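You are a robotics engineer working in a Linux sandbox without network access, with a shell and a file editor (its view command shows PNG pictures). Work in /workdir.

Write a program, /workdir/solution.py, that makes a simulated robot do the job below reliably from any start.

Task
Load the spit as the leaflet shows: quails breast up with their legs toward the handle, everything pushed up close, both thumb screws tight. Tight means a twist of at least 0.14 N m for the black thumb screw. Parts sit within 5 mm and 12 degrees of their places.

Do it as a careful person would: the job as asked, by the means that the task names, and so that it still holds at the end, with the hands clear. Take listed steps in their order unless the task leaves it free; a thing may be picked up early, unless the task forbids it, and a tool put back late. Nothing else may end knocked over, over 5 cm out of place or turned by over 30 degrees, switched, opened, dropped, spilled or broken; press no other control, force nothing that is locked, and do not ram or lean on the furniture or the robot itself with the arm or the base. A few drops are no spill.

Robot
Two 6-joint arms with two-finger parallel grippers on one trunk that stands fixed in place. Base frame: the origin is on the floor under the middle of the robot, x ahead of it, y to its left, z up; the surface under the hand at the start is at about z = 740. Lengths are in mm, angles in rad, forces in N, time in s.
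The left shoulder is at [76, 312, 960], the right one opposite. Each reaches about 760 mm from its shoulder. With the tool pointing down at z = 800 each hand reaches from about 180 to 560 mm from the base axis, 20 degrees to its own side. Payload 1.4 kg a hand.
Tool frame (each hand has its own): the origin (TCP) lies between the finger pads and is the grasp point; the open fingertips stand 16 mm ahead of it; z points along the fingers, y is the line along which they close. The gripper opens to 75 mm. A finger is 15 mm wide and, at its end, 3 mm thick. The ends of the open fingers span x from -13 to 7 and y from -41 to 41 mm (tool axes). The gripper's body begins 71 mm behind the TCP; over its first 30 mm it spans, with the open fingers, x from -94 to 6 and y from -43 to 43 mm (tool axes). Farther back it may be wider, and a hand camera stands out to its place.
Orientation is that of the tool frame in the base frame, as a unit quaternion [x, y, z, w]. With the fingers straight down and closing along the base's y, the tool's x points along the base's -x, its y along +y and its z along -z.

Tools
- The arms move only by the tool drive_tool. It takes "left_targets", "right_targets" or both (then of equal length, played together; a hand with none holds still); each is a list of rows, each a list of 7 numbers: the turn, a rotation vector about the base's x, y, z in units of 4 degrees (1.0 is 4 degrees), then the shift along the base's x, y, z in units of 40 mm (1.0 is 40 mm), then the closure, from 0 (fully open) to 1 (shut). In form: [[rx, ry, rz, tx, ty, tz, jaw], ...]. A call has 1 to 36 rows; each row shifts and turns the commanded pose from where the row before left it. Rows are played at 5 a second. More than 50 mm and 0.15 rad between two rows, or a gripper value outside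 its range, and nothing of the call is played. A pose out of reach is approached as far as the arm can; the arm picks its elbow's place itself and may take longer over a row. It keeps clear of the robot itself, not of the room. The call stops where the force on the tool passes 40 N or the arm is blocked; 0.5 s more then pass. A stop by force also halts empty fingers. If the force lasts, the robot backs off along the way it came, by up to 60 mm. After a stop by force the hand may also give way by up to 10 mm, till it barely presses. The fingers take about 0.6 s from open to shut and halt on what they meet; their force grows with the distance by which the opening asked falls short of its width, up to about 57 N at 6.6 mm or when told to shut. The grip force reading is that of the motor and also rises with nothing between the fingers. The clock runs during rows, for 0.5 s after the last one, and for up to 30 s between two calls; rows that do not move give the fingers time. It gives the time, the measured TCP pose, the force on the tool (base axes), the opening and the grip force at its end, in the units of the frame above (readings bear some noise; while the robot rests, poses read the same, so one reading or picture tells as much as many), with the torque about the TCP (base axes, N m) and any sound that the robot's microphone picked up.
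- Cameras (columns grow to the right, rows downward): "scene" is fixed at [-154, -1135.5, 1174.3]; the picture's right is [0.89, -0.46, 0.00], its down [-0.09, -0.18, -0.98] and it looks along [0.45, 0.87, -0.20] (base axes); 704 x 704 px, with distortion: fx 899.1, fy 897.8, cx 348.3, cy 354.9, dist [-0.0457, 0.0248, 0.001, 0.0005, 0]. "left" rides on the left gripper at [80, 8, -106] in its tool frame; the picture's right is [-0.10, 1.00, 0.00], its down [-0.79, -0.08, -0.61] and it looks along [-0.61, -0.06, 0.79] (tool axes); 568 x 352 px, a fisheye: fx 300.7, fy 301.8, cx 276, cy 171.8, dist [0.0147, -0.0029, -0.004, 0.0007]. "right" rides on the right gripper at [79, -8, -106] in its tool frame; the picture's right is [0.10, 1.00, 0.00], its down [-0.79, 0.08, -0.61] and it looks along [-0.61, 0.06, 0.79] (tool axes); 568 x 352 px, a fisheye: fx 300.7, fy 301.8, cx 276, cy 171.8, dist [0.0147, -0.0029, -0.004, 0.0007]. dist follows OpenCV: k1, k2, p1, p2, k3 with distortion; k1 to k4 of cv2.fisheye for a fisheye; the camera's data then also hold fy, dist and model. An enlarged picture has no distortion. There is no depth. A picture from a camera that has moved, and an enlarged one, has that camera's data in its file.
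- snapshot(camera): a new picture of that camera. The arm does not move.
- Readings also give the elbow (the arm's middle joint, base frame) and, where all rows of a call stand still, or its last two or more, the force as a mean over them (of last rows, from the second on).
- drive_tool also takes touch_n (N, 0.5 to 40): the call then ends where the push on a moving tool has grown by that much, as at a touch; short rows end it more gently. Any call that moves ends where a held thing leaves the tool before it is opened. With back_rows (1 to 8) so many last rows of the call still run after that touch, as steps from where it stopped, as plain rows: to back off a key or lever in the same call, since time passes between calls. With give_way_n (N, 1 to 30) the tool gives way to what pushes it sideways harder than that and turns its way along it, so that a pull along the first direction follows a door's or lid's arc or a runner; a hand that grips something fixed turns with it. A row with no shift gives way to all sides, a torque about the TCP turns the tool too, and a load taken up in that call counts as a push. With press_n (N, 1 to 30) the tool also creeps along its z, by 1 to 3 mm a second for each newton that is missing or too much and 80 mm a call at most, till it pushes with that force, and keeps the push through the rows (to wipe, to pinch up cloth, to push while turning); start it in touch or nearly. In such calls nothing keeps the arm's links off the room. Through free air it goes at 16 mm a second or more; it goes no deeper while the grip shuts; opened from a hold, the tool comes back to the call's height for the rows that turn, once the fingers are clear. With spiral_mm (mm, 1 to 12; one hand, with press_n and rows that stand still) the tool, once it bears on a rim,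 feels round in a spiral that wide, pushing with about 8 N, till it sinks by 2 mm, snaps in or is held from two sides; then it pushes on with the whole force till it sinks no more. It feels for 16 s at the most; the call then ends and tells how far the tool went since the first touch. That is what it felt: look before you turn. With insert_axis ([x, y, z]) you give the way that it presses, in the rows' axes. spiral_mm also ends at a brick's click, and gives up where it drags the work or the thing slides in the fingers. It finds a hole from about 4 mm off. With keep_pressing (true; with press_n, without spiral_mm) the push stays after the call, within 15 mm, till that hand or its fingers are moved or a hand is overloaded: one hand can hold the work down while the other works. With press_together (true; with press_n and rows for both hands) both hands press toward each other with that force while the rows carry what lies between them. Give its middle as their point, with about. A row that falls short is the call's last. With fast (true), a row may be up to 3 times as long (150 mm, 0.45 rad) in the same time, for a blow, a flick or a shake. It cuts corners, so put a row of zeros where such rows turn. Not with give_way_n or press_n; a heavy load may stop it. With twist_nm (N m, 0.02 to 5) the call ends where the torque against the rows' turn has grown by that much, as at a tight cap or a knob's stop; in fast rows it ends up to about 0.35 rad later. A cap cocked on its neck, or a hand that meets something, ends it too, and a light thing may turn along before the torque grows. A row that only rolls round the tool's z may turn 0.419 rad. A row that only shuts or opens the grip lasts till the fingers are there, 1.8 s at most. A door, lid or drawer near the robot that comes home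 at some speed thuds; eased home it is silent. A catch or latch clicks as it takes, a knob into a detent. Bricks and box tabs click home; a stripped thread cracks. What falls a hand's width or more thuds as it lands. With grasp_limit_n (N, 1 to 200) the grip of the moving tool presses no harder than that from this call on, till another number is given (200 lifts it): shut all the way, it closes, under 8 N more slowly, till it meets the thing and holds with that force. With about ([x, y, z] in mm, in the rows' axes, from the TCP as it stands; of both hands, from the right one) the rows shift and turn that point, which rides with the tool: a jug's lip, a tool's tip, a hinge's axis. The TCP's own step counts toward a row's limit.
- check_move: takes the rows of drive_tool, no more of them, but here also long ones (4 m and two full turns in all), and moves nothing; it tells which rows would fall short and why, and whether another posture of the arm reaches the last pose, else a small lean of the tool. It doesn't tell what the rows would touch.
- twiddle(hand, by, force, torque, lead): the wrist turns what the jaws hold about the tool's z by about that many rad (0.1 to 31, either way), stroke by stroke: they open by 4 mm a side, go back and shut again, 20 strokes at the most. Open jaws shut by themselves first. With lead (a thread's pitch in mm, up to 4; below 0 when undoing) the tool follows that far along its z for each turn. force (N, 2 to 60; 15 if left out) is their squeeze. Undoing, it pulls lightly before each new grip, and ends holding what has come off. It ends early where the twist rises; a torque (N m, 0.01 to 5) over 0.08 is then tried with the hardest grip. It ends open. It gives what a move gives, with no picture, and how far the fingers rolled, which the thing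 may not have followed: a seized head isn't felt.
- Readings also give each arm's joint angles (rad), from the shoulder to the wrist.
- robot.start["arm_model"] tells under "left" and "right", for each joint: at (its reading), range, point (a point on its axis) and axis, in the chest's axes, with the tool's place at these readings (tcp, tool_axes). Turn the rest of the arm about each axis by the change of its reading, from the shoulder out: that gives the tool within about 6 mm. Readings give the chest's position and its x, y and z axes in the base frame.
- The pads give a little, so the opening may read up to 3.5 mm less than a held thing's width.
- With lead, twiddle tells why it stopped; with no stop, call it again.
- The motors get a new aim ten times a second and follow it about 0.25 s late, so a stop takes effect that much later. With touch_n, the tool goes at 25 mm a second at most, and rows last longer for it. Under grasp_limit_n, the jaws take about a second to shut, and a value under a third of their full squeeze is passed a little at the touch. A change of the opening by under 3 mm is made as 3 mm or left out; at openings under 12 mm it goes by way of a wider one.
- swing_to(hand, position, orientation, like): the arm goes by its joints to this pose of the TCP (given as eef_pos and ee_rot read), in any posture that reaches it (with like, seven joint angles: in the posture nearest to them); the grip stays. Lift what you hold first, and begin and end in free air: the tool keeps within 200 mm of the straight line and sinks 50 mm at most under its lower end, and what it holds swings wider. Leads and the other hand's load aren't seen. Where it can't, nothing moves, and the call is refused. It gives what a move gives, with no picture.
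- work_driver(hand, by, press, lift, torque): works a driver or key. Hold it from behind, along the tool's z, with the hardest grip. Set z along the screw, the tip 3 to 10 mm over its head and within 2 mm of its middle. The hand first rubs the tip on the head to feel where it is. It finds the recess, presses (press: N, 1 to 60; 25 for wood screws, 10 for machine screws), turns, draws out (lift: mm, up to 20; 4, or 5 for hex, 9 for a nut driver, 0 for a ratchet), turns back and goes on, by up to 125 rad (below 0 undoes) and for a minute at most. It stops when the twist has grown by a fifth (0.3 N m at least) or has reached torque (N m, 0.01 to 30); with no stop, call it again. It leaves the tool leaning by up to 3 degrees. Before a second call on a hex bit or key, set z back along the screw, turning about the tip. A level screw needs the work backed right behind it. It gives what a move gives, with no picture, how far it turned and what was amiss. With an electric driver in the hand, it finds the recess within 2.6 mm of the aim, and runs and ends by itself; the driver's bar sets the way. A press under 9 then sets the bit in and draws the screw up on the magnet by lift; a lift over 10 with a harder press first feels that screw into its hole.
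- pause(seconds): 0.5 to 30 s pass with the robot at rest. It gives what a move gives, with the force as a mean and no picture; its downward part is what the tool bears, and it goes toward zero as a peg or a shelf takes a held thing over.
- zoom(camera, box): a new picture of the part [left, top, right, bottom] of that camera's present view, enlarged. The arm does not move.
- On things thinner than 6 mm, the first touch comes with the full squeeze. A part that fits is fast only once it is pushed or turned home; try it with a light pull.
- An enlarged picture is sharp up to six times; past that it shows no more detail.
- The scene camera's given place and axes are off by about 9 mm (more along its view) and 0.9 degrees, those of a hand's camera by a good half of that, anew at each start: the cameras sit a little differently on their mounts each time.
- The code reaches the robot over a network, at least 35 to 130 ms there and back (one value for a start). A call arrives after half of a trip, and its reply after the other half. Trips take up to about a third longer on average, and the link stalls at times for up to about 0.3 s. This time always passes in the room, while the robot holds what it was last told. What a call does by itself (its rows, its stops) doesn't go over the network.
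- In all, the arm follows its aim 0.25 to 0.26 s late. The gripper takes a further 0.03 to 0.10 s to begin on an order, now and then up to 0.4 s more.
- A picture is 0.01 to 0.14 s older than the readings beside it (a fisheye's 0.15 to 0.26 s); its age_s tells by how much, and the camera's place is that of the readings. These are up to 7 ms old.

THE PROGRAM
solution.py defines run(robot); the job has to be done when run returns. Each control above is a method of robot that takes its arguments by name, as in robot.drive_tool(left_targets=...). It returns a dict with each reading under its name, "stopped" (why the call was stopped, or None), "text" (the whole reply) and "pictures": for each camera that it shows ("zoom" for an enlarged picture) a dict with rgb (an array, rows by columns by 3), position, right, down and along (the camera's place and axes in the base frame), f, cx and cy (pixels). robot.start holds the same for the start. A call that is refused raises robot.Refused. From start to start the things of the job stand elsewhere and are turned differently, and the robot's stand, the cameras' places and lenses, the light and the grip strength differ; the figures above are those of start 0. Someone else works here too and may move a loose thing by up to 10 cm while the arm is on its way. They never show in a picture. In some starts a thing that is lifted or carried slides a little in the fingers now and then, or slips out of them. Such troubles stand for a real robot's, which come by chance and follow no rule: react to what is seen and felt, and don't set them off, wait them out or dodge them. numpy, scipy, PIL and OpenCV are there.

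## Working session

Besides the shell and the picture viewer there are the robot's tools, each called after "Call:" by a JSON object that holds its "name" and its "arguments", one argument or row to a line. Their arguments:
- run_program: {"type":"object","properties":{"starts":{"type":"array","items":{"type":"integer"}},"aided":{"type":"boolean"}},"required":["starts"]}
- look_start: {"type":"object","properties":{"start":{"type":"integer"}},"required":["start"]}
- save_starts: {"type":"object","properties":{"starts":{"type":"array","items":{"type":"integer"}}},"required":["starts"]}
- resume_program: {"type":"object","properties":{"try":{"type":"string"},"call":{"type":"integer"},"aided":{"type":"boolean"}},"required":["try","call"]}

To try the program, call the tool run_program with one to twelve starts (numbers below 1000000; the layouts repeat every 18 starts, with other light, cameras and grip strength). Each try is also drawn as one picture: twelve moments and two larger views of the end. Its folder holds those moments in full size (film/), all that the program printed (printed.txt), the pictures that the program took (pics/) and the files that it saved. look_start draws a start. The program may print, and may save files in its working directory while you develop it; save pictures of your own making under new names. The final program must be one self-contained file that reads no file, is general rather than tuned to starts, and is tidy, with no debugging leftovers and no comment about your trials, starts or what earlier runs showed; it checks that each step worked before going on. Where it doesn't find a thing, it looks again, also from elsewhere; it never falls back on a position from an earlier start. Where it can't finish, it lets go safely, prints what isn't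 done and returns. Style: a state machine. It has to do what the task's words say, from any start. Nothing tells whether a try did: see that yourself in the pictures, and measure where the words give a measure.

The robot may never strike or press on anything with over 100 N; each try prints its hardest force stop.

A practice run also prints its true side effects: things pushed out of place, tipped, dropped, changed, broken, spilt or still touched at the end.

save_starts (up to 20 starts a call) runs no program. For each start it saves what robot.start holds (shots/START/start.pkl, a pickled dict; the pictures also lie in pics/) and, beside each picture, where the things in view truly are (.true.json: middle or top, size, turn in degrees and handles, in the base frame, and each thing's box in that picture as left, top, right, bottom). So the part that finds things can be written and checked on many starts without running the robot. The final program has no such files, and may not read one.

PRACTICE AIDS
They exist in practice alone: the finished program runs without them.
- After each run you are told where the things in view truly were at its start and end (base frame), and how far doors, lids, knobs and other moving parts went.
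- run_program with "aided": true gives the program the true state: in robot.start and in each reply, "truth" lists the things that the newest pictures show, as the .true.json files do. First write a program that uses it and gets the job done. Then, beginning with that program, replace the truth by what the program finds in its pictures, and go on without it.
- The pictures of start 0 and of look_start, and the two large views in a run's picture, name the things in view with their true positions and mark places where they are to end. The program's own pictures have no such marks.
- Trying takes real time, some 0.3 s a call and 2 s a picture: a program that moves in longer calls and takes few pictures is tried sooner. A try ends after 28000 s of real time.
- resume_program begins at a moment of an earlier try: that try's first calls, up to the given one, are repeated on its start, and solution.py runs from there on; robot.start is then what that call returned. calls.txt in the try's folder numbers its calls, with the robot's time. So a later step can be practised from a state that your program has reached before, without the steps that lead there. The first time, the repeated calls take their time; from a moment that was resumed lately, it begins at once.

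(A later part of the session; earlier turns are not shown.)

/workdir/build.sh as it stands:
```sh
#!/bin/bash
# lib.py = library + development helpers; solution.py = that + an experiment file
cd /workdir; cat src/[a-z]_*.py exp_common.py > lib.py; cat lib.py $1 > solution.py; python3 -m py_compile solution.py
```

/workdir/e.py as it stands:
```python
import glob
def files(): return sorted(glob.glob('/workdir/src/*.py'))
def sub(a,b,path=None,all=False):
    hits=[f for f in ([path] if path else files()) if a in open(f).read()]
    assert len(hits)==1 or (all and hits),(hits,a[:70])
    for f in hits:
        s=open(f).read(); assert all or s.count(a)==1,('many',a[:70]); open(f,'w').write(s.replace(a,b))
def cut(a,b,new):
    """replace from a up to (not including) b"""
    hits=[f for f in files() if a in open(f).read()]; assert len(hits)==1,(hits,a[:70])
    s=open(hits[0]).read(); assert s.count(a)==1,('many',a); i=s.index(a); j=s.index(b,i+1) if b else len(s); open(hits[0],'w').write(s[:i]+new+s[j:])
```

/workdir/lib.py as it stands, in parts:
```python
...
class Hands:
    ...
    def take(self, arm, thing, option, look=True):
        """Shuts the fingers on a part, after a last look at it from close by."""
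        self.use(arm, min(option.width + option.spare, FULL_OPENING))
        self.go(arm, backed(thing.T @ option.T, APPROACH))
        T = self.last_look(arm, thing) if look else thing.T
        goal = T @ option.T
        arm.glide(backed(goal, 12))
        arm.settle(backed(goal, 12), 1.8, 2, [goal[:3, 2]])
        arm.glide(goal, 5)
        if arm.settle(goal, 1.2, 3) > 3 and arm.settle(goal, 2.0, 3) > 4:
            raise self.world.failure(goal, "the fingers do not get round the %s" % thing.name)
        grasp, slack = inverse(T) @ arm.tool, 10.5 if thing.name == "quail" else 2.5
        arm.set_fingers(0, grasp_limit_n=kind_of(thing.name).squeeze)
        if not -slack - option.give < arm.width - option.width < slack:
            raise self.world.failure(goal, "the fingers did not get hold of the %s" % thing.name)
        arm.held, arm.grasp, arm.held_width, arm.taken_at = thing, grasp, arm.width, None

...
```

```bash
cd /workdir && cat > ed27.py <<'EOF'
from e import *
sub('''        if not -slack - option.give < arm.width - option.width < slack:''','''        if not max(option.width - slack - option.give, 1.2) < arm.width < option.width + slack:''')
EOF
python ed27.py && ./build.sh exp9.py && timeout 100 python lint.py; cat src/k_rod.py src/l_screws.py
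```

```text
unused globals []
unknown attrs ['CORNER', 'SIZE', 'STEP']
unused attrs ['__doc__', 'advance', 'back_off', 'change_hands', 'close_up', 'fetch', 'find_parts', 'gauge', 'give_up', 'inspect', 'recover', 'review', 'set_screw', 'shoot', 'turn_screw']
bad call take 1012
long lines []


# ---------------------------------------------------------------------------
# Working along the rod (s: mm from the collar)
# ---------------------------------------------------------------------------
Step = collections.namedtuple("Step", "name seat flip entry")
Step.__doc__ = """entry: how far before its seat a part meets the tines or the quail before it."""
LEAFLET_STEPS = [Step("bearing", 12, UNTURNED, 0), Step("end fork", 35, UNTURNED, 0), Step("quail", 93, UNTURNED, 35),
                 Step("double fork", 147, UNTURNED, 20), Step("quail", 201, UNTURNED, 35),
                 Step("double fork", 255, UNTURNED, 20), Step("quail", 309, UNTURNED, 35),
                 Step("end fork", 367, HALF_TURN, 20), Step("handle", 430, UNTURNED, 0)]
QUAIL_REAR_WALLS, QUAIL_SAG, QUAIL_MIDDLE = 29.0, 1.5, 4.5 * EZ
TIPPED, WEDGED = 0.2, 0.49  # Off the rod's middle a quail rolls until its slot wedges on the rod.


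def poor_view(arm, tool):
    """How badly a hand at a pose in a quail's frame sees how the quail lies across the rod."""
    look = -unit((tool @ arm.mount)[:3, 3])[0]
    return 4 * max(look - 0.63, 0) + 2 * max(-look - 0.25, 0) + 4 * max(abs(np.arctan2(tool[1, 2], -tool[2, 2])) - 0.87, 0)


def unsteady(tool):
    """How readily a quail pivots in a hand at a pose in its frame: least if the hand leans only to the side."""
    return 4 * abs(tool[0, 2]) + 0.3 * (abs(tool[1, 2]) < 0.1)


class Loader(Finder):
    """Threading parts onto the rod and pushing them home."""

    def __init__(self, robot):
        super().__init__(robot)
        self.loaded = []

    @property
    def along(self):
        return self.rod.T[:3, 0]

    def slot(self, s, aside=0.0, height=0.0):
        return self.rod.T @ pose(None, (s, aside, height))

    def on_rod(self, T):
        return inverse(self.rod.T) @ T

    def station(self, T):
        return self.on_rod(T)[0, 3]

    def roll(self, T):
        return np.arcsin(self.on_rod(T)[2, 1])

    def across_sight(self, eye):
        return unit(np.cross(eye - self.rod.place, self.along))

    def rod_error(self, view, s, covers):
        """How far across the line of sight a view shows the rod from its known place."""
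        stations = np.arange(max(s - 130, 2), min(s + 130, self.length - POINT_LENGTH), 1.5)
        across, shifts = self.across_sight(view.eye), np.arange(-22, 23) * 0.25
        eye, scores, lines = apply(inverse(self.rod.T), view.eye), -0.004 * shifts ** 2 - 9 * (np.abs(shifts) > 4), 0
        for corner in square(0, 4, 4):
            points = apply(self.rod.T, stations[:, None] * EX + corner)
            keep = view.shows(view.project(points), 4) & ((eye * corner).max() > 20)
            for thing in covers:
                keep[keep] = ~thing.hides(points[keep], view.eye, 1.5)
            if keep.sum() >= 7:
                pixels = view.project(points[keep, None] + shifts[:, None] * across)
                normals = unit(view.project(points[keep] + self.along) - view.project(points[keep]))[:, ::-1] * [1, -1]
                slopes = sample(view.slopes(max(0.9, 0.3 * view.scale(points[keep].mean(0)))), pixels)
                strength = norm(np.einsum("nskc,nk->nsc", slopes.reshape(*pixels.shape, 3), normals))
                crest = strength / np.maximum(cv2.dilate(strength, np.ones((1, 7), np.uint8)), 1e-6)
                scores += (crest ** 2 * strength ** 2 / (strength ** 2 + FAINT_EDGE ** 2)).mean(0)
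                lines += 1
        return across * shifts[scores.argmax()] * (lines > 1 and scores.max() > 0.45 * lines)

    def fit_on_rod(self, name, T, views, reach):
        """The pose of a part on the rod, up to reach mm along it from T, and the share of its edges that were found."""
        seen, axes, yaws = self.on_rod(T), self.rod.T[:3, :3].T, [pose(turn(yaw * EZ)) for yaw in (0, -0.07, 0.07)]
        if name != "quail":
            flip = max((a @ b for a in (UNTURNED, HALF_TURN) for b in QUARTER_ROLLS), key=lambda T: np.trace(T.T @ seen))
            return locate(name, [self.slot(seen[0, 3]) @ yaw @ flip for yaw in yaws], grid([reach, 0, 0], 1.0) @ axes, views,
                          (0.1, 0.02, 0.07, 4, 0.5, 0.5))
        near, far, fits = self.roll(T) + np.array([0, -0.2, 0.2]), np.array([0, -WEDGED, WEDGED]), []
        for rolls in (near, far) if len(views) == 1 else (np.r_[near, far],):
            if not any(found > 0.46 for _, found in fits):
                guesses = [self.slot(seen[0, 3], -10 * roll, -QUAIL_SAG) @ yaw @ rolled(roll) for roll in rolls for yaw in yaws]
                fits.append(locate(name, guesses, grid([reach, 9, 3], 1.4) @ axes, views, (0.15, 0.025, 0.1, 5, 5, 4.5)))
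        return max(fits, key=lambda fit: fit[1] + 0.05 * (fit is fits[0]))

    def against_rod(self, arm, T, view):
        """The held part's pose T, corrected by how far the view shows the rod from its known place."""
        return shifted(T, -self.rod_error(view, self.station(T), self.loaded + [Thing("", arm.held.shape, T)]))

    def sight(self, arm):
        """Measures where the held quail is on the rod, and takes that into the grasp if it is seen well."""
        view = self.view_of_hold(arm)
        T, found = self.fit_on_rod("quail", arm.held_pose, [view], 22)
        if found > 0.42:
            T, inward = self.against_rod(arm, T, view), np.cross(self.along, self.across_sight(view.eye))
            T = turned(T, (np.clip(self.roll(T), -WEDGED, WEDGED) - self.roll(T)) * self.along, apply(T, QUAIL_MIDDLE))
            T = shifted(T, inward * (inward @ difference(arm.held_pose, T)[3:]))  # One view tells little of depth,
            sag, slant = 0.8 * QUAIL_SAG * (abs(self.roll(T)) < TIPPED), inward @ T[:3, 2]  # but the rod is in the slot.
            miss = apply(inverse(T), self.slot(self.station(T))[:3, 3])[2] - sag
            arm.grasp = inverse(shifted(T, inward * miss * slant / max(slant ** 2, 0.4))) @ arm.tool

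    def seat(self, step):
        """Where the next part comes to a stop, going by the part before it or, for the handle, by the rod's point."""
        if step.name == "handle":
            return step.seat + self.length - ROD_LENGTH
        return step.seat + (self.station(self.loaded[-1].T) - LEAFLET_STEPS[len(self.loaded) - 1].seat if self.loaded else 0)

    def anchor(self, arm):
        """Takes into the grasp that the rod runs through the middle of the held part."""
        T = arm.held_pose
        arm.grasp = inverse(pose(T[:3, :3], self.slot(self.station(T))[:3, 3])) @ arm.tool

    def stops(self, step):
        """Where a part waits before the point, and where it is safely on the rod."""
        lead = -apply(step.flip, kind_of(step.name).shape.corners)[:, 0].min()
        return self.length + lead + 22, max(self.length - 32, step.seat)

    def can_pass(self, arm, tool, width, name, margin=0.09):
        """Whether a hand at work on the rod reaches a pose, can draw back from it, and clears what lies on the table."""
        ignored = [thing for thing in self.world.things if thing.low[2] > TABLE + 40 or thing is arm.held or
                   (name == "handle" and thing.name in PARTS)]
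        return all(arm.reach(backed(tool, back), margin) is not None for back in (0, 25)) and \
            self.world.gap(hand_at(tool, width + 8), ignored, 5.0) > 2.5

    def rod_mounts(self, step):
        kind, mounts = kind_of(step.name), []
        waiting, safe = self.stops(step)
        for arm, option in itertools.product(self.arms, kind.mounts):
            if all(self.can_pass(arm, self.slot(s) @ option.T, option.width, step.name, 0.1)
                   for s in np.linspace(waiting, safe - 8, 4)):
                cost = option.cost + unsteady(option.T) * (step.name == "quail")
                mounts += [Mount(arm, option._replace(T=inverse(flip) @ option.T, cost=cost), flip)
                           for flip in (step.flip @ alike for alike in kind.alike)]
        return mounts

    def off_rod(self, T):
        return norm(self.on_rod(T)[1:3, 3])

    def work_in(self, arm, step, flip, s):
        """With the rod's point in the held part: rolls it, a little more each time, until the square section goes in."""
        rolls = (0, 0.14, -0.14, 0.3, -0.3, 0.55, 0.78, -0.78, -0.55)
        for roll in rolls[:{"quail": 1, "bearing": None}.get(step.name, 5)]:
            grasp = inverse(flip) @ rolled(roll) @ flip @ arm.grasp
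            start = self.slot(s, *self.on_rod(arm.held_pose)[1:3, 3] * 0.7) @ flip @ grasp
            if self.can_pass(arm, start, arm.width, step.name, 0.04):
                arm.glide(start, 8)
                if arm.slide(start, -self.along, 17, 9, 9) > 13:
                    arm.grasp = grasp
                    return True
        return False

    def thread(self, arm, step, flip):
        """Brings the held part over the rod's point."""
        waiting, safe = self.stops(step)
        mouth = self.length + kind_of(step.name).half
        self.go(arm, self.slot(waiting) @ flip @ arm.grasp)
        for lift in (0, -2, 2):
            arm.glide_toward(self.slot(mouth + 9) @ flip @ arm.grasp, 12)
            view = self.check_hold(arm)
            arm.grasp = inverse(self.against_rod(arm, arm.held_pose, view)) @ arm.tool
            start = self.slot(mouth + 5, 0, lift) @ flip @ arm.grasp
            arm.glide_toward(start, 5)
            arm.settle(start, 1.3, 4, [self.along])
            got = arm.slide(start, -self.along, 32, 4, 11)
            if got > 14 and self.off_rod(arm.held_pose) < 7 and (got > 28 or self.work_in(arm, step, flip, mouth - 12)):
                arm.slide(self.slot(mouth - 27) @ flip @ arm.grasp, -self.along, mouth - 27 - safe, 9, 25)
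                if self.station(arm.held_pose) < safe + 8 and self.off_rod(arm.held_pose) < 8:
                    return
            arm.slide(arm.tool, self.along, waiting - 10 - self.station(arm.held_pose), 6, 25)
            arm.glide_toward(self.slot(waiting - 10) @ flip @ arm.grasp)
        if step.name in ("bearing", "handle"):  # Its square bore may lie the other way.
            arm.grasp = rolled(np.pi / 4) @ arm.grasp
        raise Trouble("the %s does not go onto the rod" % step.name)

    def farthest(self, arm, option, width, name, s, goal):
        """How far toward the goal an arm can take a grip, given in the rod's frame."""
        while s > goal and self.can_pass(arm, self.slot(max(s - 4, goal)) @ option, width, name):
            s -= 4
        return max(s, goal)

    def least_roll(self, arm, s, roll, grasp, width):
        """The roll to which a hand can bring a quail on the rod back toward level."""
        return next((share * roll for share in (0, 0.25, 0.5, 0.7)
                     if self.can_pass(arm, self.slot(s) @ rolled(share * roll) @ grasp, width, "quail", 0.06)), roll)

    def best_reach(self, thing, options, s, goal, back=0.0, roll=0.0):
        """The arm and the grip that get a part farthest toward the goal, and how far that is.

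        The grip must also do for drawing the part back by so many mm, and for undoing a roll."""
        skip, ranked = [self.rod, thing] + self.loaded, []
        for arm, option in itertools.product(self.arms, options):
            cost, grasp = grip_cost(self.world, arm, self.slot(s), option, skip), rolled(-roll) @ option.T
            left = self.least_roll(arm, s, roll, grasp, option.width) if roll and np.isfinite(cost) else 0.0
            tool = rolled(left) @ grasp
            if np.isfinite(cost) and abs(left) <= 0.8 * abs(roll) and \
                    (not back or self.can_pass(arm, self.slot(s + back) @ tool, option.width, thing.name)):
                end = self.farthest(arm, tool, option.width, thing.name, s, goal)
                if self.world.gap(hand_at(self.slot(end) @ tool, option.width + 8), skip, 3.0) > 2 and \
                        (roll or end <= max(s - 8, goal)):
                    cost += 0.04 * (end - goal) + (end > goal) + poor_view(arm, tool) * (thing.name == "quail")
                    ranked.append((cost + 6 * abs(left), len(ranked), arm, option, end))
        if not ranked:
            raise Trouble("no hand reaches the %s on the rod" % thing.name)
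        return min(ranked)[2:]

    def regrip(self, thing, step, flip, back=0.0):
        """Takes hold of a part that is on the rod; returns the arm."""
        s, options = self.station(thing.T), kind_of(step.name).mounts
        if step.name != "quail":
            arm, option, _ = self.best_reach(thing, options, s, min(s, step.seat - 6), back)
            thing.put(self.slot(s) @ flip)
            self.take(arm, thing, option._replace(T=inverse(flip) @ option.T, spare=18 if s > step.seat + 22 else 9), look=False)
            arm.grasp = inverse(flip) @ option.T
            return arm
        roll = self.roll(thing.T) * (abs(self.roll(thing.T)) > TIPPED)
        options = options + [option._replace(T=rolled(roll) @ option.T) for option in options if roll]
        arm, option, _ = self.best_reach(thing, options, s, min(s, step.seat - 6), back, roll)
        tool = shifted(self.slot(0) @ option.T, apply(thing.T, QUAIL_MIDDLE) - apply(self.rod.T, QUAIL_MIDDLE))
        self.take(arm, thing, option._replace(T=inverse(thing.T) @ tool, spare=18))
        self.sight(arm)
        self.roll_back(arm)
        return arm

    def roll_back(self, arm):
        """Rolls a held quail that has tipped back toward level, as far as the hand can, and onto the rod's middle."""
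        s, roll = self.station(arm.held_pose), self.roll(arm.held_pose)
        if abs(roll) > 0.5 * TIPPED:
            arm.glide_toward(self.slot(s) @ rolled(self.least_roll(arm, s, roll, arm.grasp, arm.width)) @ arm.grasp, 10)
            self.sight(arm)

    def carry(self, arm, step, flip):
        """Takes the held part along the rod; tells whether this hand can go on to its seat."""
        soft, s = step.name == "quail", self.station(arm.held_pose)
        if soft:
            flip = rolled(self.least_roll(arm, s, self.roll(arm.held_pose), arm.grasp, arm.width))
        else:
            self.anchor(arm)
        end = self.farthest(arm, flip @ arm.grasp, arm.width, step.name, s, step.seat - 6)
        stop = max(end, self.seat(step) + (step.entry + 8 if step.entry else -6 if step.name == "handle" else 16))
        if s > stop + 3:
            arm.slide(self.slot(s, 0, -QUAIL_SAG * soft) @ flip @ arm.grasp, -self.along, s - stop, 6, free=s - step.seat)
        if soft:
            self.roll_back(arm)
            end = self.farthest(arm, arm.grasp, arm.width, step.name, stop, step.seat - 6)
            if abs(self.roll(arm.held_pose)) > TIPPED or (s > stop + 30 and poor_view(arm, arm.grasp) > 0.4):
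                return False
        return end <= step.seat + (-2 if soft else 6) and self.station(arm.held_pose) < stop + 10
< truncated lines 254-256 >
...t clear of the part before it."""
        if step.name != "quail":
            self.anchor(arm)
        arm.slide(arm.tool, self.along, self.seat(step) + step.entry + 12 - self.station(arm.held_pose), 5, 12)

    def tines_aside(self, distance):
        """How far to the side the last part loaded points, at a distance behind its middle."""
        T = self.on_rod(self.loaded[-1].T)
        return T[1, 3] * (self.loaded[-1].name == "quail") + distance * T[1, 0] / T[0, 0]

    def spike(self, arm, step, offsets):
        """Pushes the held quail onto the tines and up to its seat, feeling for them at some offsets to the side."""
        first = self.seat(step) + step.entry + 6
        if self.station(arm.held_pose) > first - 16:
            for offset in offsets:
                aim = self.slot(first, self.tines_aside(44) + offset, -QUAIL_SAG)
                arm.glide(aim @ arm.grasp, 6)
                self.sight(arm)
                arm.settle(aim @ arm.grasp, 0.9, 4, [self.along, EZ])
                if arm.slide(aim @ arm.grasp, -self.along, 22, 3, 11) > 18:
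                    arm.grasp = pose(None, 0.5 * offset * EY) @ arm.grasp
                    break
            else:
                return False
        s = self.station(arm.held_pose)
        arm.slide(self.slot(s, 0, -QUAIL_SAG) @ arm.grasp, -self.along, s - step.seat + 8, 4, 12)
        return True

    def stab(self, arm, step, flip, offsets):
        """Pushes the held fork's tines into the quail before it, as far as the finger between them allows."""
        first = self.seat(step) + step.entry + 6
        for offset in offsets:
            pointing = pose(turn(-np.clip((self.tines_aside(QUAIL_REAR_WALLS) + offset) / 42, -0.12, 0.12) * EZ - 0.015 * EY))
            aim = self.slot(first) @ pointing @ flip
            self.anchor(arm)
            arm.glide(aim @ arm.grasp, 6)
            self.anchor(arm)
            arm.settle(aim @ arm.grasp, 0.9, 4, self.rod.T[:3, :3].T)
            self.anchor(arm)
            if arm.slide(aim @ arm.grasp, -self.along, step.entry - 1, 3, 10) > step.entry - 6:
                return True
        return False

    def leave_on_rod(self, arm, seated):
        """Lets go of a part on the rod. A quail tips unless it is first set down on the rod's middle."""
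        soft = arm.held.name == "quail"
        if soft:
            arm.glide_toward(shifted(arm.tool, -2.5 * EZ), 3, load=np.r_[np.zeros(5), -1.0])
            if not seated:
                self.sight(arm)
            s, _, height = self.on_rod(arm.held_pose)[:3, 3]
            roll = self.least_roll(arm, s, self.roll(arm.held_pose), arm.grasp, arm.width)
            goal = self.slot(s, -0.8 * arm.tool[:3, 2] @ self.rod.T[:3, 1], height) @ rolled(roll) @ arm.grasp
            if norm(difference(goal, arm.tool)[3:]) > 1.8:
                arm.glide_toward(shifted(goal, 2 * EZ), 4)
            arm.settle(goal, 1.2, 3, [self.along])
        self.let_go(arm, 22 if soft else 6 if seated else 10)

    def push_home(self, thing, step, flip, force):
        """Pushes a part along the rod with the tips of the shut fingers until it stops."""
        for _ in range(3):
            s = self.station(thing.T) + 8
            arm, option, end = self.best_reach(thing, fingertips(step.name), s, step.seat - 9)
            start = self.slot(s) @ option.T
            self.use(arm, 0)
            self.go(arm, backed(start, 25))
            arm.glide(start, 8)
            arm.settle(start, 1.5, 3, [self.along])
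            got = arm.slide(start, -self.along, s - end, force, 12, free=s - step.seat - 3)
            thing.put(self.slot(s - got) @ flip)
            arm.withdraw(7 * self.along - 4 * arm.tool[:3, 2])
            arm.withdraw(-25 * arm.tool[:3, 2])
            if got < s - end - 3 or end < step.seat - 4:
                return

    def measure_on_rod(self, things, reach=22):
        """Looks at neighbouring parts on the rod; the last of them may be reach mm from where it is thought to be."""
        ends = [self.station(things[0].T) - kind_of(things[0].name).half,
                self.station(things[-1].T) + kind_of(things[-1].name).half]
        middle, size = self.slot(np.mean(ends))[:3, 3], ends[1] - ends[0] + 45 + 2 * reach
        covers = list(dict.fromkeys(self.loaded + things))
        views = self.close_views(middle, size, 2, covers + [self.rod], wishes=[unit(self.rod.T[:3, 1] - 1.1 * EZ), -EZ])
        for view in views:
            view.T = shifted(view.T, -self.rod_error(view, np.mean(ends), covers))
        for thing in things[::-1]:
            self.world.screen(views, thing.place, view_size(thing) / 2, [thing] + [self.rod] * (thing.name == "quail"))
            T, found = self.fit_on_rod(thing.name, thing.T, views, reach if thing is things[-1] else 14)
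            if found > kind_of(thing.name).sure + 0.05 * (thing.name == "quail"):
                thing.put(T)
            elif len(things) == 1:
                raise Missing("the %s is not seen on the rod" % thing.name)
            elif thing is things[-1]:
                self.measure_on_rod([thing], reach)

    def seek_on_rod(self, thing, step, flip):
        """Looks for a part along the free length of the rod, first where it is thought to be."""
        thought, s = thing.T, self.station(thing.T)
        others = [other for other in np.arange(step.seat + 25, self.length + 25, 65) if abs(other - s) > 12]
        for station in [s] + sorted(others, key=lambda other: abs(other - s)):
            thing.put(self.slot(station) @ flip)
            with contextlib.suppress(Missing):
                return self.measure_on_rod([thing], 36)
        thing.put(thought)
        raise Missing("the %s is not on the rod" % thing.name)

    def sits_level(self, thing):
        T = self.on_rod(thing.T)
        return thing.name != "quail" or (abs(self.roll(thing.T)) < TIPPED and abs(T[1, 3]) < 3.8 and abs(T[1, 0]) < 0.14)


# ---------------------------------------------------------------------------
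# The thumb screws
# ---------------------------------------------------------------------------
LEAD_IN, THREAD_TRAVEL, PITCH = 3.5, 4.7, 0.8
TIGHT_HEIGHT = BOSS_TOP + SCREW_REACH - LEAD_IN - THREAD_TRAVEL
TWIST, WRIST_FRICTION = 0.19, 0.045  # N m; 0.14 count as tight
AZIMUTHS = np.arange(-16, 16) * np.pi / 16


class Screwer(Loader):
    """Standing the thumb screws in the end forks' bosses and turning them tight."""

    def screw_mounts(self, world, fork):
        kind, mounts = kind_of("screw"), []
        for arm, option in itertools.product(self.arms, kind.mounts):
            if self.best_azimuth(world, arm, fork, option)[0] < 4:
                mounts += [Mount(arm, option._replace(T=inverse(flip) @ option.T), flip) for flip in kind.alike]
        return mounts

    def best_azimuth(self, world, arm, fork, option):
        """The cost of standing a screw in the fork's boss from the best side, and that side."""
        knob, skip = apply(fork.T, (0, 0, BOSS_TOP + SCREW_REACH)), (fork, arm.held)
        low, high = ([grip_cost(world, arm, standing(knob + lift * EZ, azimuth), option, skip) for azimuth in AZIMUTHS]
                     for lift in (-LEAD_IN, 16))
        costs = np.maximum(low, high) + 2 * (arm.side * AZIMUTHS + 0.55) ** 2  # Each hand keeps to its own side.
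        return costs.min(), AZIMUTHS[costs.argmin()]

    def hover(self, arm, fork, flip, slant):
        """Holds the screw over the boss, with the other hand's camera watching from the side; returns the azimuth."""
        cost, azimuth = self.best_azimuth(self.world, arm, fork, Grip(flip @ arm.grasp, arm.width, 0))
        if not np.isfinite(cost):
            raise Trouble("the screw is not held well for the boss")
        top, wish = apply(fork.T, BOSS_TOP * EZ), turn((azimuth + arm.side * slant) * EZ) @ unit(EX - 0.5 * EZ)
        self.use(arm)
        self.go(arm, standing(top + (SCREW_REACH + 14) * EZ, azimuth) @ flip @ arm.grasp)
        world = self.world.beside(arm)
        world.travel(arm.partner, world.viewpoint(arm.partner, top, [fork, arm.held], distance=265.0, wish=wish))
        return azimuth

    def seen_miss(self, arm, fork):
        """The way from the held screw's tip to the top of the boss, if the cameras of both hands agree on it."""
        own = self.check_hold(arm, SCREW_REACH * EX)
        other = arm.partner.zoom(apply(fork.T, 30 * EZ), 110)
        screw, hand = Thing("screw", SCREW, arm.held_pose), hand_at(arm.tool, arm.width)
        self.world.screen([own, other], fork.place, 40, [fork, arm.held])
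        own.screens.append(screw)
        (near, found_near), (far, found_far) = (locate_across(fork, view, 12) for view in (own, other))
        top = apply(near, BOSS_TOP * EZ)
        other.T = shifted(other.T, top - apply(far, BOSS_TOP * EZ))
        other.screens = hand + [Thing("", END_FORK, near)]
        seen, found_screw = locate_across(screw, other, 9)
        weights = [np.eye(3) - 0.98 * np.outer(*[unit(top - view.eye)] * 2) for view in (own, other)]
        misses = [top - apply(T, SCREW_REACH * EX) for T in (screw.T, seen)]
        miss = np.linalg.solve(sum(weights), sum(map(np.dot, weights, misses)))
        if min(found_near, found_far, found_screw) > 0.36 and norm(weights[0] @ (misses[0] - miss)) < 1.1:
            return miss

    def insert(self, arm, fork, flip, slant):
        """Steers the held screw into the boss by sight; tells whether it stands in the hole."""
        azimuth, pushes = self.hover(arm, fork, flip, slant), 0
        creep = 1.2 * unit((fork.place - shoulder(arm.side)) * [1, 1, 0])  # A hand that presses down creeps outward.
        for tries_left in range(10, -1, -1):
            miss = self.seen_miss(arm, fork)
            if miss is not None and norm(miss[:2]) < 5 and miss[2] > 2.4:
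                return True
            if miss is None or not tries_left:
                break
            top = apply(arm.held_pose, SCREW_REACH * EX) + miss - creep
            if miss[2] > -2 and norm(miss[:2]) < (2.2 if miss[2] > 0.8 else 1.0) and pushes < 2:
                pushes += 1
                start = shifted(arm.tool, (0.7 * miss - creep) * [1, 1, 0])
            else:
                if miss[2] > -2:
                    arm.slide(arm.tool, EZ, miss[2] + 3.5, 2.0)
                above = standing(top + (SCREW_REACH + 3) * EZ, azimuth) @ flip @ arm.grasp
                arm.glide(above, 5)
                arm.settle(above, 0.7, 8, [EZ])
                start, pushes = arm.tool, 0
            height = apply(arm.held_pose, SCREW_REACH * EX)[2] - top[2]
            arm.slide(start, -EZ, height + LEAD_IN + 2.3, 1.5 * (1 + pushes), 3)
        arm.slide(arm.tool, EZ, 14, 2.0)
        return False

    def measure_screw(self, screw, fork):
        """Looks at a screw in its boss and returns how deep its tip is in."""
        views = self.views_of(screw, 3)
        for shifts in (grid([12, 8, 6], 1.0), grid([30, 8, 6], 1.5)):
            T, found = locate("screw", [screw.T], shifts @ self.rod.T[:3, :3].T, views, (0.01, 0.1, 0.1, 3, 3, 3))
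            if found > kind_of("screw").sure:
                break
        else:
            raise Missing("the screw does not stand in its boss")
        screw.put(T)
        guess = shifted(fork.T, self.along * (self.along @ (apply(T, SCREW_REACH * EX) - fork.place)))
        self.world.screen(views, fork.place, 40, [fork])
        T, found = locate(fork.name, [guess], grid([4, 2, 2], 1.0) @ fork.T[:3, :3].T, views, (0.08, 0.02, 0.05, 3, 2, 2))
        if found > 0.3:
            fork.put(T)
        return BOSS_TOP - apply(inverse(fork.T) @ screw.T, SCREW_REACH * EX)[2]

    def best_swing(self, screw, fork):
        """The arm, the grip and the azimuths of the longest clear stroke round the knob."""
        strokes = []
        for arm, tilt in itertools.product(self.arms, (0.15, 0.3, 0.5, 0.7, 0.9, 1.1)):
            option, run = knob_grip(tilt)._replace(spare=12), []
            for azimuth in np.r_[AZIMUTHS[::-1], AZIMUTHS[::-1] - 2 * np.pi]:
                T = standing(screw.place - 2 * EZ, azimuth)
                run = run + [azimuth] if grip_cost(self.world, arm, T, option, (screw, fork)) < 3 else []
                strokes.append((min(len(run), 15) - 4 * tilt, len(strokes), arm, option, run[-15:]))
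        _, _, arm, option, run = max(strokes)
        if len(run) < 4:
            raise Trouble("no hand can turn the screw")
        return arm, option, run[0], run[-1]

    def turn_knob(self, screw, fork, undo=False):
        """Turns a screw stroke by stroke until it twice holds against the twist, or undoes it by one stroke.

        While it turns, the hand bears toward the stand, so that it does not draw the fork away from its seat."""
        arm, option, first, last = self.best_swing(screw, fork)
        first, last = (last, first) if undo else (first, last)
        knob, middle, travel, held_up = screw.place - 1.5 * self.along, (first + last) / 2, 0.0, []

        def arc(start, end, step, bias=0.0):
            path = [arm.reach(standing(knob - bias * self.along, start + (end - start) * share) @ option.T, 0.0)
                    for share in eased(abs(end - start) / step)]
            return [q for q in path if q is not None]

        def azimuth():
            y = arm.tool[:3, 1]
            return middle + (np.arctan2(-y[0], y[1]) - middle + np.pi) % (2 * np.pi) - np.pi

        self.use(arm, option.width + option.spare)
        self.go(arm, backed(standing(knob, first) @ option.T, APPROACH))
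        arm.glide(standing(knob, first) @ option.T, 8)
        for _ in range(60):
            start = standing(knob, first) @ option.T
            if arm.settle(start, 1.0, 4, [EZ]) > 3.5 and arm.settle(start, 2.0, 4, [EZ]) > 3.5:
                raise self.world.failure(start, "the fingers do not get round the knob")
            arm.set_fingers(0, grasp_limit_n=float(np.clip(30 + 10 * (travel - THREAD_TRAVEL - 1), 30, 50)))
            if abs(arm.width + 1 - option.width) > 3:
                raise Trouble("the fingers missed the screw's knob")
            end, step = (max(last, first - 0.8), 0.05) if any(held_up[-3:]) else (last, 0.1)
            arm.follow(arc(first, end, step, 4.0) + arc(end, end, step), np.zeros(6), twist_nm=1.0 if undo else TWIST)
            held_up.append("torque grew" in (arm.stopped or "") or arm.twist > TWIST + WRIST_FRICTION)
            travel += PITCH * (first - azimuth()) / (2 * np.pi)
            knob[2] = max(screw.place[2] - travel, min(screw.place[2], fork.place[2] + TIGHT_HEIGHT))
            arm.set_fingers(option.width + option.spare)
            arm.keep_in_step()
            if sum(held_up[-4:]) == 2 or undo:
                break
            arm.follow(arc(azimuth(), first, 0.125))
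        screw.put(pose(screw.T[:3, :3], np.r_[screw.place[:2], knob[2]]))
        arm.withdraw(-35 * arm.tool[:3, 2])
        return sum(held_up[-4:]) == 2
```

```bash
cd /workdir && (timeout 560 python mock.py 0 1 2 3 4 5 6 7 8 > m1.txt 2>&1 & timeout 560 python mock.py 17 16 15 14 13 12 11 10 9 > m2.txt 2>&1; wait); tail -n 40 m1.txt m2.txt | cut -c1-200
```

```text
==> m1.txt <==
   transfer handle [ 430. -166.] -> [ 400. -130.] fetch 1s
   lift cost 2.8 screw right transfer
   transfer screw [456.6  81.7] -> [400.  80.] fetch 2s
   watch right [490. 255. 841.] az 48 el 13 d 146; az -38 el 17 d 265; gap 35
   swing left tilt 0.15 2.75
   transfer screw [381.1 404.8] -> [400.  45.] fetch 2s
   watch left [490. -77. 841.] az -37 el 20 d 150; az 48 el 16 d 265; gap 33
   swing right tilt 0.30 2.75
   end None 9 2 changes 4 calls 643 rows 5984 pics 129 cpu 79 routes 157 4s
== layout 7 [540. 340. 820.]
   transfer end fork [451.8 371.3] -> [400.  45.] fetch 2s
   spike left look 0.56 z [ -0.   36.9 -43.8]
   transfer double fork [468. 145.] -> [400.  45.] fetch 2s
   spike left look 0.56 z [  0.   36.9 -43.8]
   transfer double fork [480. 255.] -> [400.  45.] fetch 3s
   spike left look 0.56 z [  0.   36.9 -43.8]
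   watch left [540. 305. 841.] az -37 el 12 d 144; az 48 el 16 d 265; gap 32
   swing left tilt 0.15 2.75
   transfer screw [450.9 454.8] -> [400.  45.] fetch 1s
   watch right [540. -27. 841.] az 37 el 13 d 146; az -56 el 18 d 265; gap 38
   swing right tilt 0.70 2.16
   end None 9 2 changes 5 calls 641 rows 5811 pics 123 cpu 45 routes 146 3s
== layout 8 [540. 340. 820.]
   DRAG
   transfer handle [517.9 -45. ] -> [470.6 -76.3] clear 2s
   lift cost 3.3 double fork left transfer
   transfer double fork [534. 233.] -> [ 505. -165.] clear 4s
   transfer bearing [452. 221.] -> [470.  10.] fetch 2s
   spike left look 0.56 z [  0.   36.9 -43.8]
   spike left look 0.56 z [ -0.   36.9 -43.8]
   transfer double fork [463. 439.] -> [470.  10.] fetch 2s
   spike left look 0.56 z [ -0.   36.9 -43.8]
   transfer end fork [479. 115.] -> [470.  10.] fetch 2s
   transfer handle [470.6 -76.3] -> [470. -95.] fetch 1s
   watch left [540. 305. 841.] az -37 el 12 d 144; az 48 el 16 d 265; gap 32
   swing left tilt 0.15 2.75
   transfer screw [405.5 358.5] -> [470. -25.] fetch 1s
   watch right [540. -27. 841.] az 37 el 13 d 146; az -56 el 18 d 265; gap 38
   swing right tilt 0.70 2.16
   end None 9 2 changes 5 calls 689 rows 6392 pics 136 cpu 56 routes 166 3s

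==> m2.txt <==
   spike right look 0.04 z [-32.4  -0.  -47.3]
   transfer end fork [599.8 493. ] -> [400.  10.] fetch 3s
   transfer screw [395.2 179.5] -> [400. 150.] fetch 1s
   watch left [540. 255. 841.] az -37 el 12 d 144; az 48 el 16 d 265; gap 32
   swing left tilt 0.30 2.75
   transfer screw [346.2  68.3] -> [400.  10.] fetch 1s
   watch right [540. -77. 841.] az 37 el 13 d 146; az -56 el 18 d 265; gap 38
   swing right tilt 0.70 2.36
   end None 9 2 changes 4 calls 666 rows 6101 pics 136 cpu 47 routes 163 4s
== layout 10 [540. 240. 820.]
   lift cost 3.0 screw left transfer
   transfer screw [592.1 219. ] -> [400.  45.] clear 1s
   transfer end fork [615.1 138.6] -> [365.  10.] clear 2s
   spike left look 0.56 z [  0.   43.  -37.8]
   transfer double fork [636. 327.] -> [435. -25.] fetch 2s
   spike right look 0.28 z [-16.9  41.1 -36.1]
   transfer double fork [ 592. -192.] -> [435. -25.] fetch 2s
   spike right look 0.33 z [-16.9   0.  -54.7]
   transfer handle [475.9  68. ] -> [435. -25.] fetch 1s
   watch left [540. 205. 841.] az -37 el 12 d 144; az 48 el 16 d 265; gap 32
   swing left tilt 0.30 2.75
   transfer screw [364.6 112.8] -> [400.  10.] fetch 1s
   watch left [ 540. -127.  841.] az -37 el 12 d 144; az 48 el 16 d 265; gap 32
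   swing right tilt 0.70 2.55
   end None 9 2 changes 4 calls 646 rows 5874 pics 133 cpu 61 routes 156 3s
== layout 9 [540. 140. 820.]
   lift cost 5.6 double fork left transfer
   transfer double fork [583.  13.] -> [ 365. -130.] clear 5s
   spike left look 0.56 z [  0.   43.  -37.8]
   spike right look 0.33 z [-16.9   0.  -54.7]
   spike right look 0.58 z [  0.    0.  -57.3]
   transfer end fork [ 494.8 -168.5] -> [ 400. -130.] fetch 2s
   transfer handle [ 625.9 -556. ] -> [ 400. -130.] fetch 1s
   transfer screw [415.5 244.7] -> [400.  45.] fetch 1s
   watch left [540. 105. 841.] az -37 el 12 d 144; az 48 el 16 d 265; gap 32
   swing left tilt 0.50 2.36
   transfer screw [492.9 203. ] -> [365. -95.] fetch 1s
   watch right [ 540. -227.  841.] az 37 el 13 d 146; az -56 el 18 d 265; gap 38
   swing right tilt 0.30 2.75
   end None 9 2 changes 2 calls 603 rows 5470 pics 123 cpu 55 routes 143 3s
```

```bash
cd /workdir && grep -h "== layout\|  end \|Trouble\|Traceback" m1.txt m2.txt | cut -c1-150; mkdir -p old/src_055 && cp src/*.py old/src_055/; ls runs | tail -3; df -h /workdir | tail -1; du -sh runs
```

```text
== layout 0 [540. 340. 820.]
   end None 9 2 changes 5 calls 672 rows 6115 pics 133 cpu 33 routes 161 4s
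== layout 1 [490. 240. 820.]
   end None 9 2 changes 3 calls 613 rows 5698 pics 126 cpu 67 routes 149 3s
== layout 2 [590. 290. 820.]
   end None 9 2 changes 5 calls 660 rows 5815 pics 126 cpu 42 routes 146 3s
== layout 3 [540. 240. 820.]
   end None 9 2 changes 4 calls 635 rows 5933 pics 132 cpu 48 routes 156 4s
== layout 4 [490. 390. 820.]
   end None 9 2 changes 5 calls 657 rows 5925 pics 131 cpu 67 routes 155 4s
== layout 5 [540. 240. 820.]
   end None 9 2 changes 4 calls 613 rows 5624 pics 127 cpu 30 routes 147 3s
== layout 6 [490. 290. 820.]
   end None 9 2 changes 4 calls 643 rows 5984 pics 129 cpu 79 routes 157 4s
== layout 7 [540. 340. 820.]
   end None 9 2 changes 5 calls 641 rows 5811 pics 123 cpu 45 routes 146 3s
== layout 8 [540. 340. 820.]
   end None 9 2 changes 5 calls 689 rows 6392 pics 136 cpu 56 routes 166 3s
== layout 17 [590. 190. 820.]
   end None 9 2 changes 3 calls 705 rows 6574 pics 150 cpu 50 routes 182 5s
== layout 16 [540. 290. 820.]
   end None 9 2 changes 4 calls 669 rows 6021 pics 136 cpu 57 routes 160 3s
== layout 15 [490. 340. 820.]
   end None 9 2 changes 4 calls 591 rows 5647 pics 122 cpu 59 routes 140 3s
== layout 14 [590. 240. 820.]
   end None 9 2 changes 5 calls 713 rows 6538 pics 146 cpu 70 routes 174 4s
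== layout 13 [590. 340. 820.]
   end None 9 2 changes 5 calls 696 rows 6240 pics 136 cpu 57 routes 163 4s
== layout 12 [640. 340. 820.]
   end None 9 2 changes 5 calls 728 rows 6007 pics 134 cpu 36 routes 159 3s
== layout 11 [540. 290. 820.]
   end None 9 2 changes 4 calls 666 rows 6101 pics 136 cpu 47 routes 163 4s
== layout 10 [540. 240. 820.]
   end None 9 2 changes 4 calls 646 rows 5874 pics 133 cpu 61 routes 156 3s
== layout 9 [540. 140. 820.]
   end None 9 2 changes 2 calls 603 rows 5470 pics 123 cpu 55 routes 143 3s
054_start49
054_start53
054_start63
/dev/vda        252G   19G   63G  24% /
8.1G	runs
```

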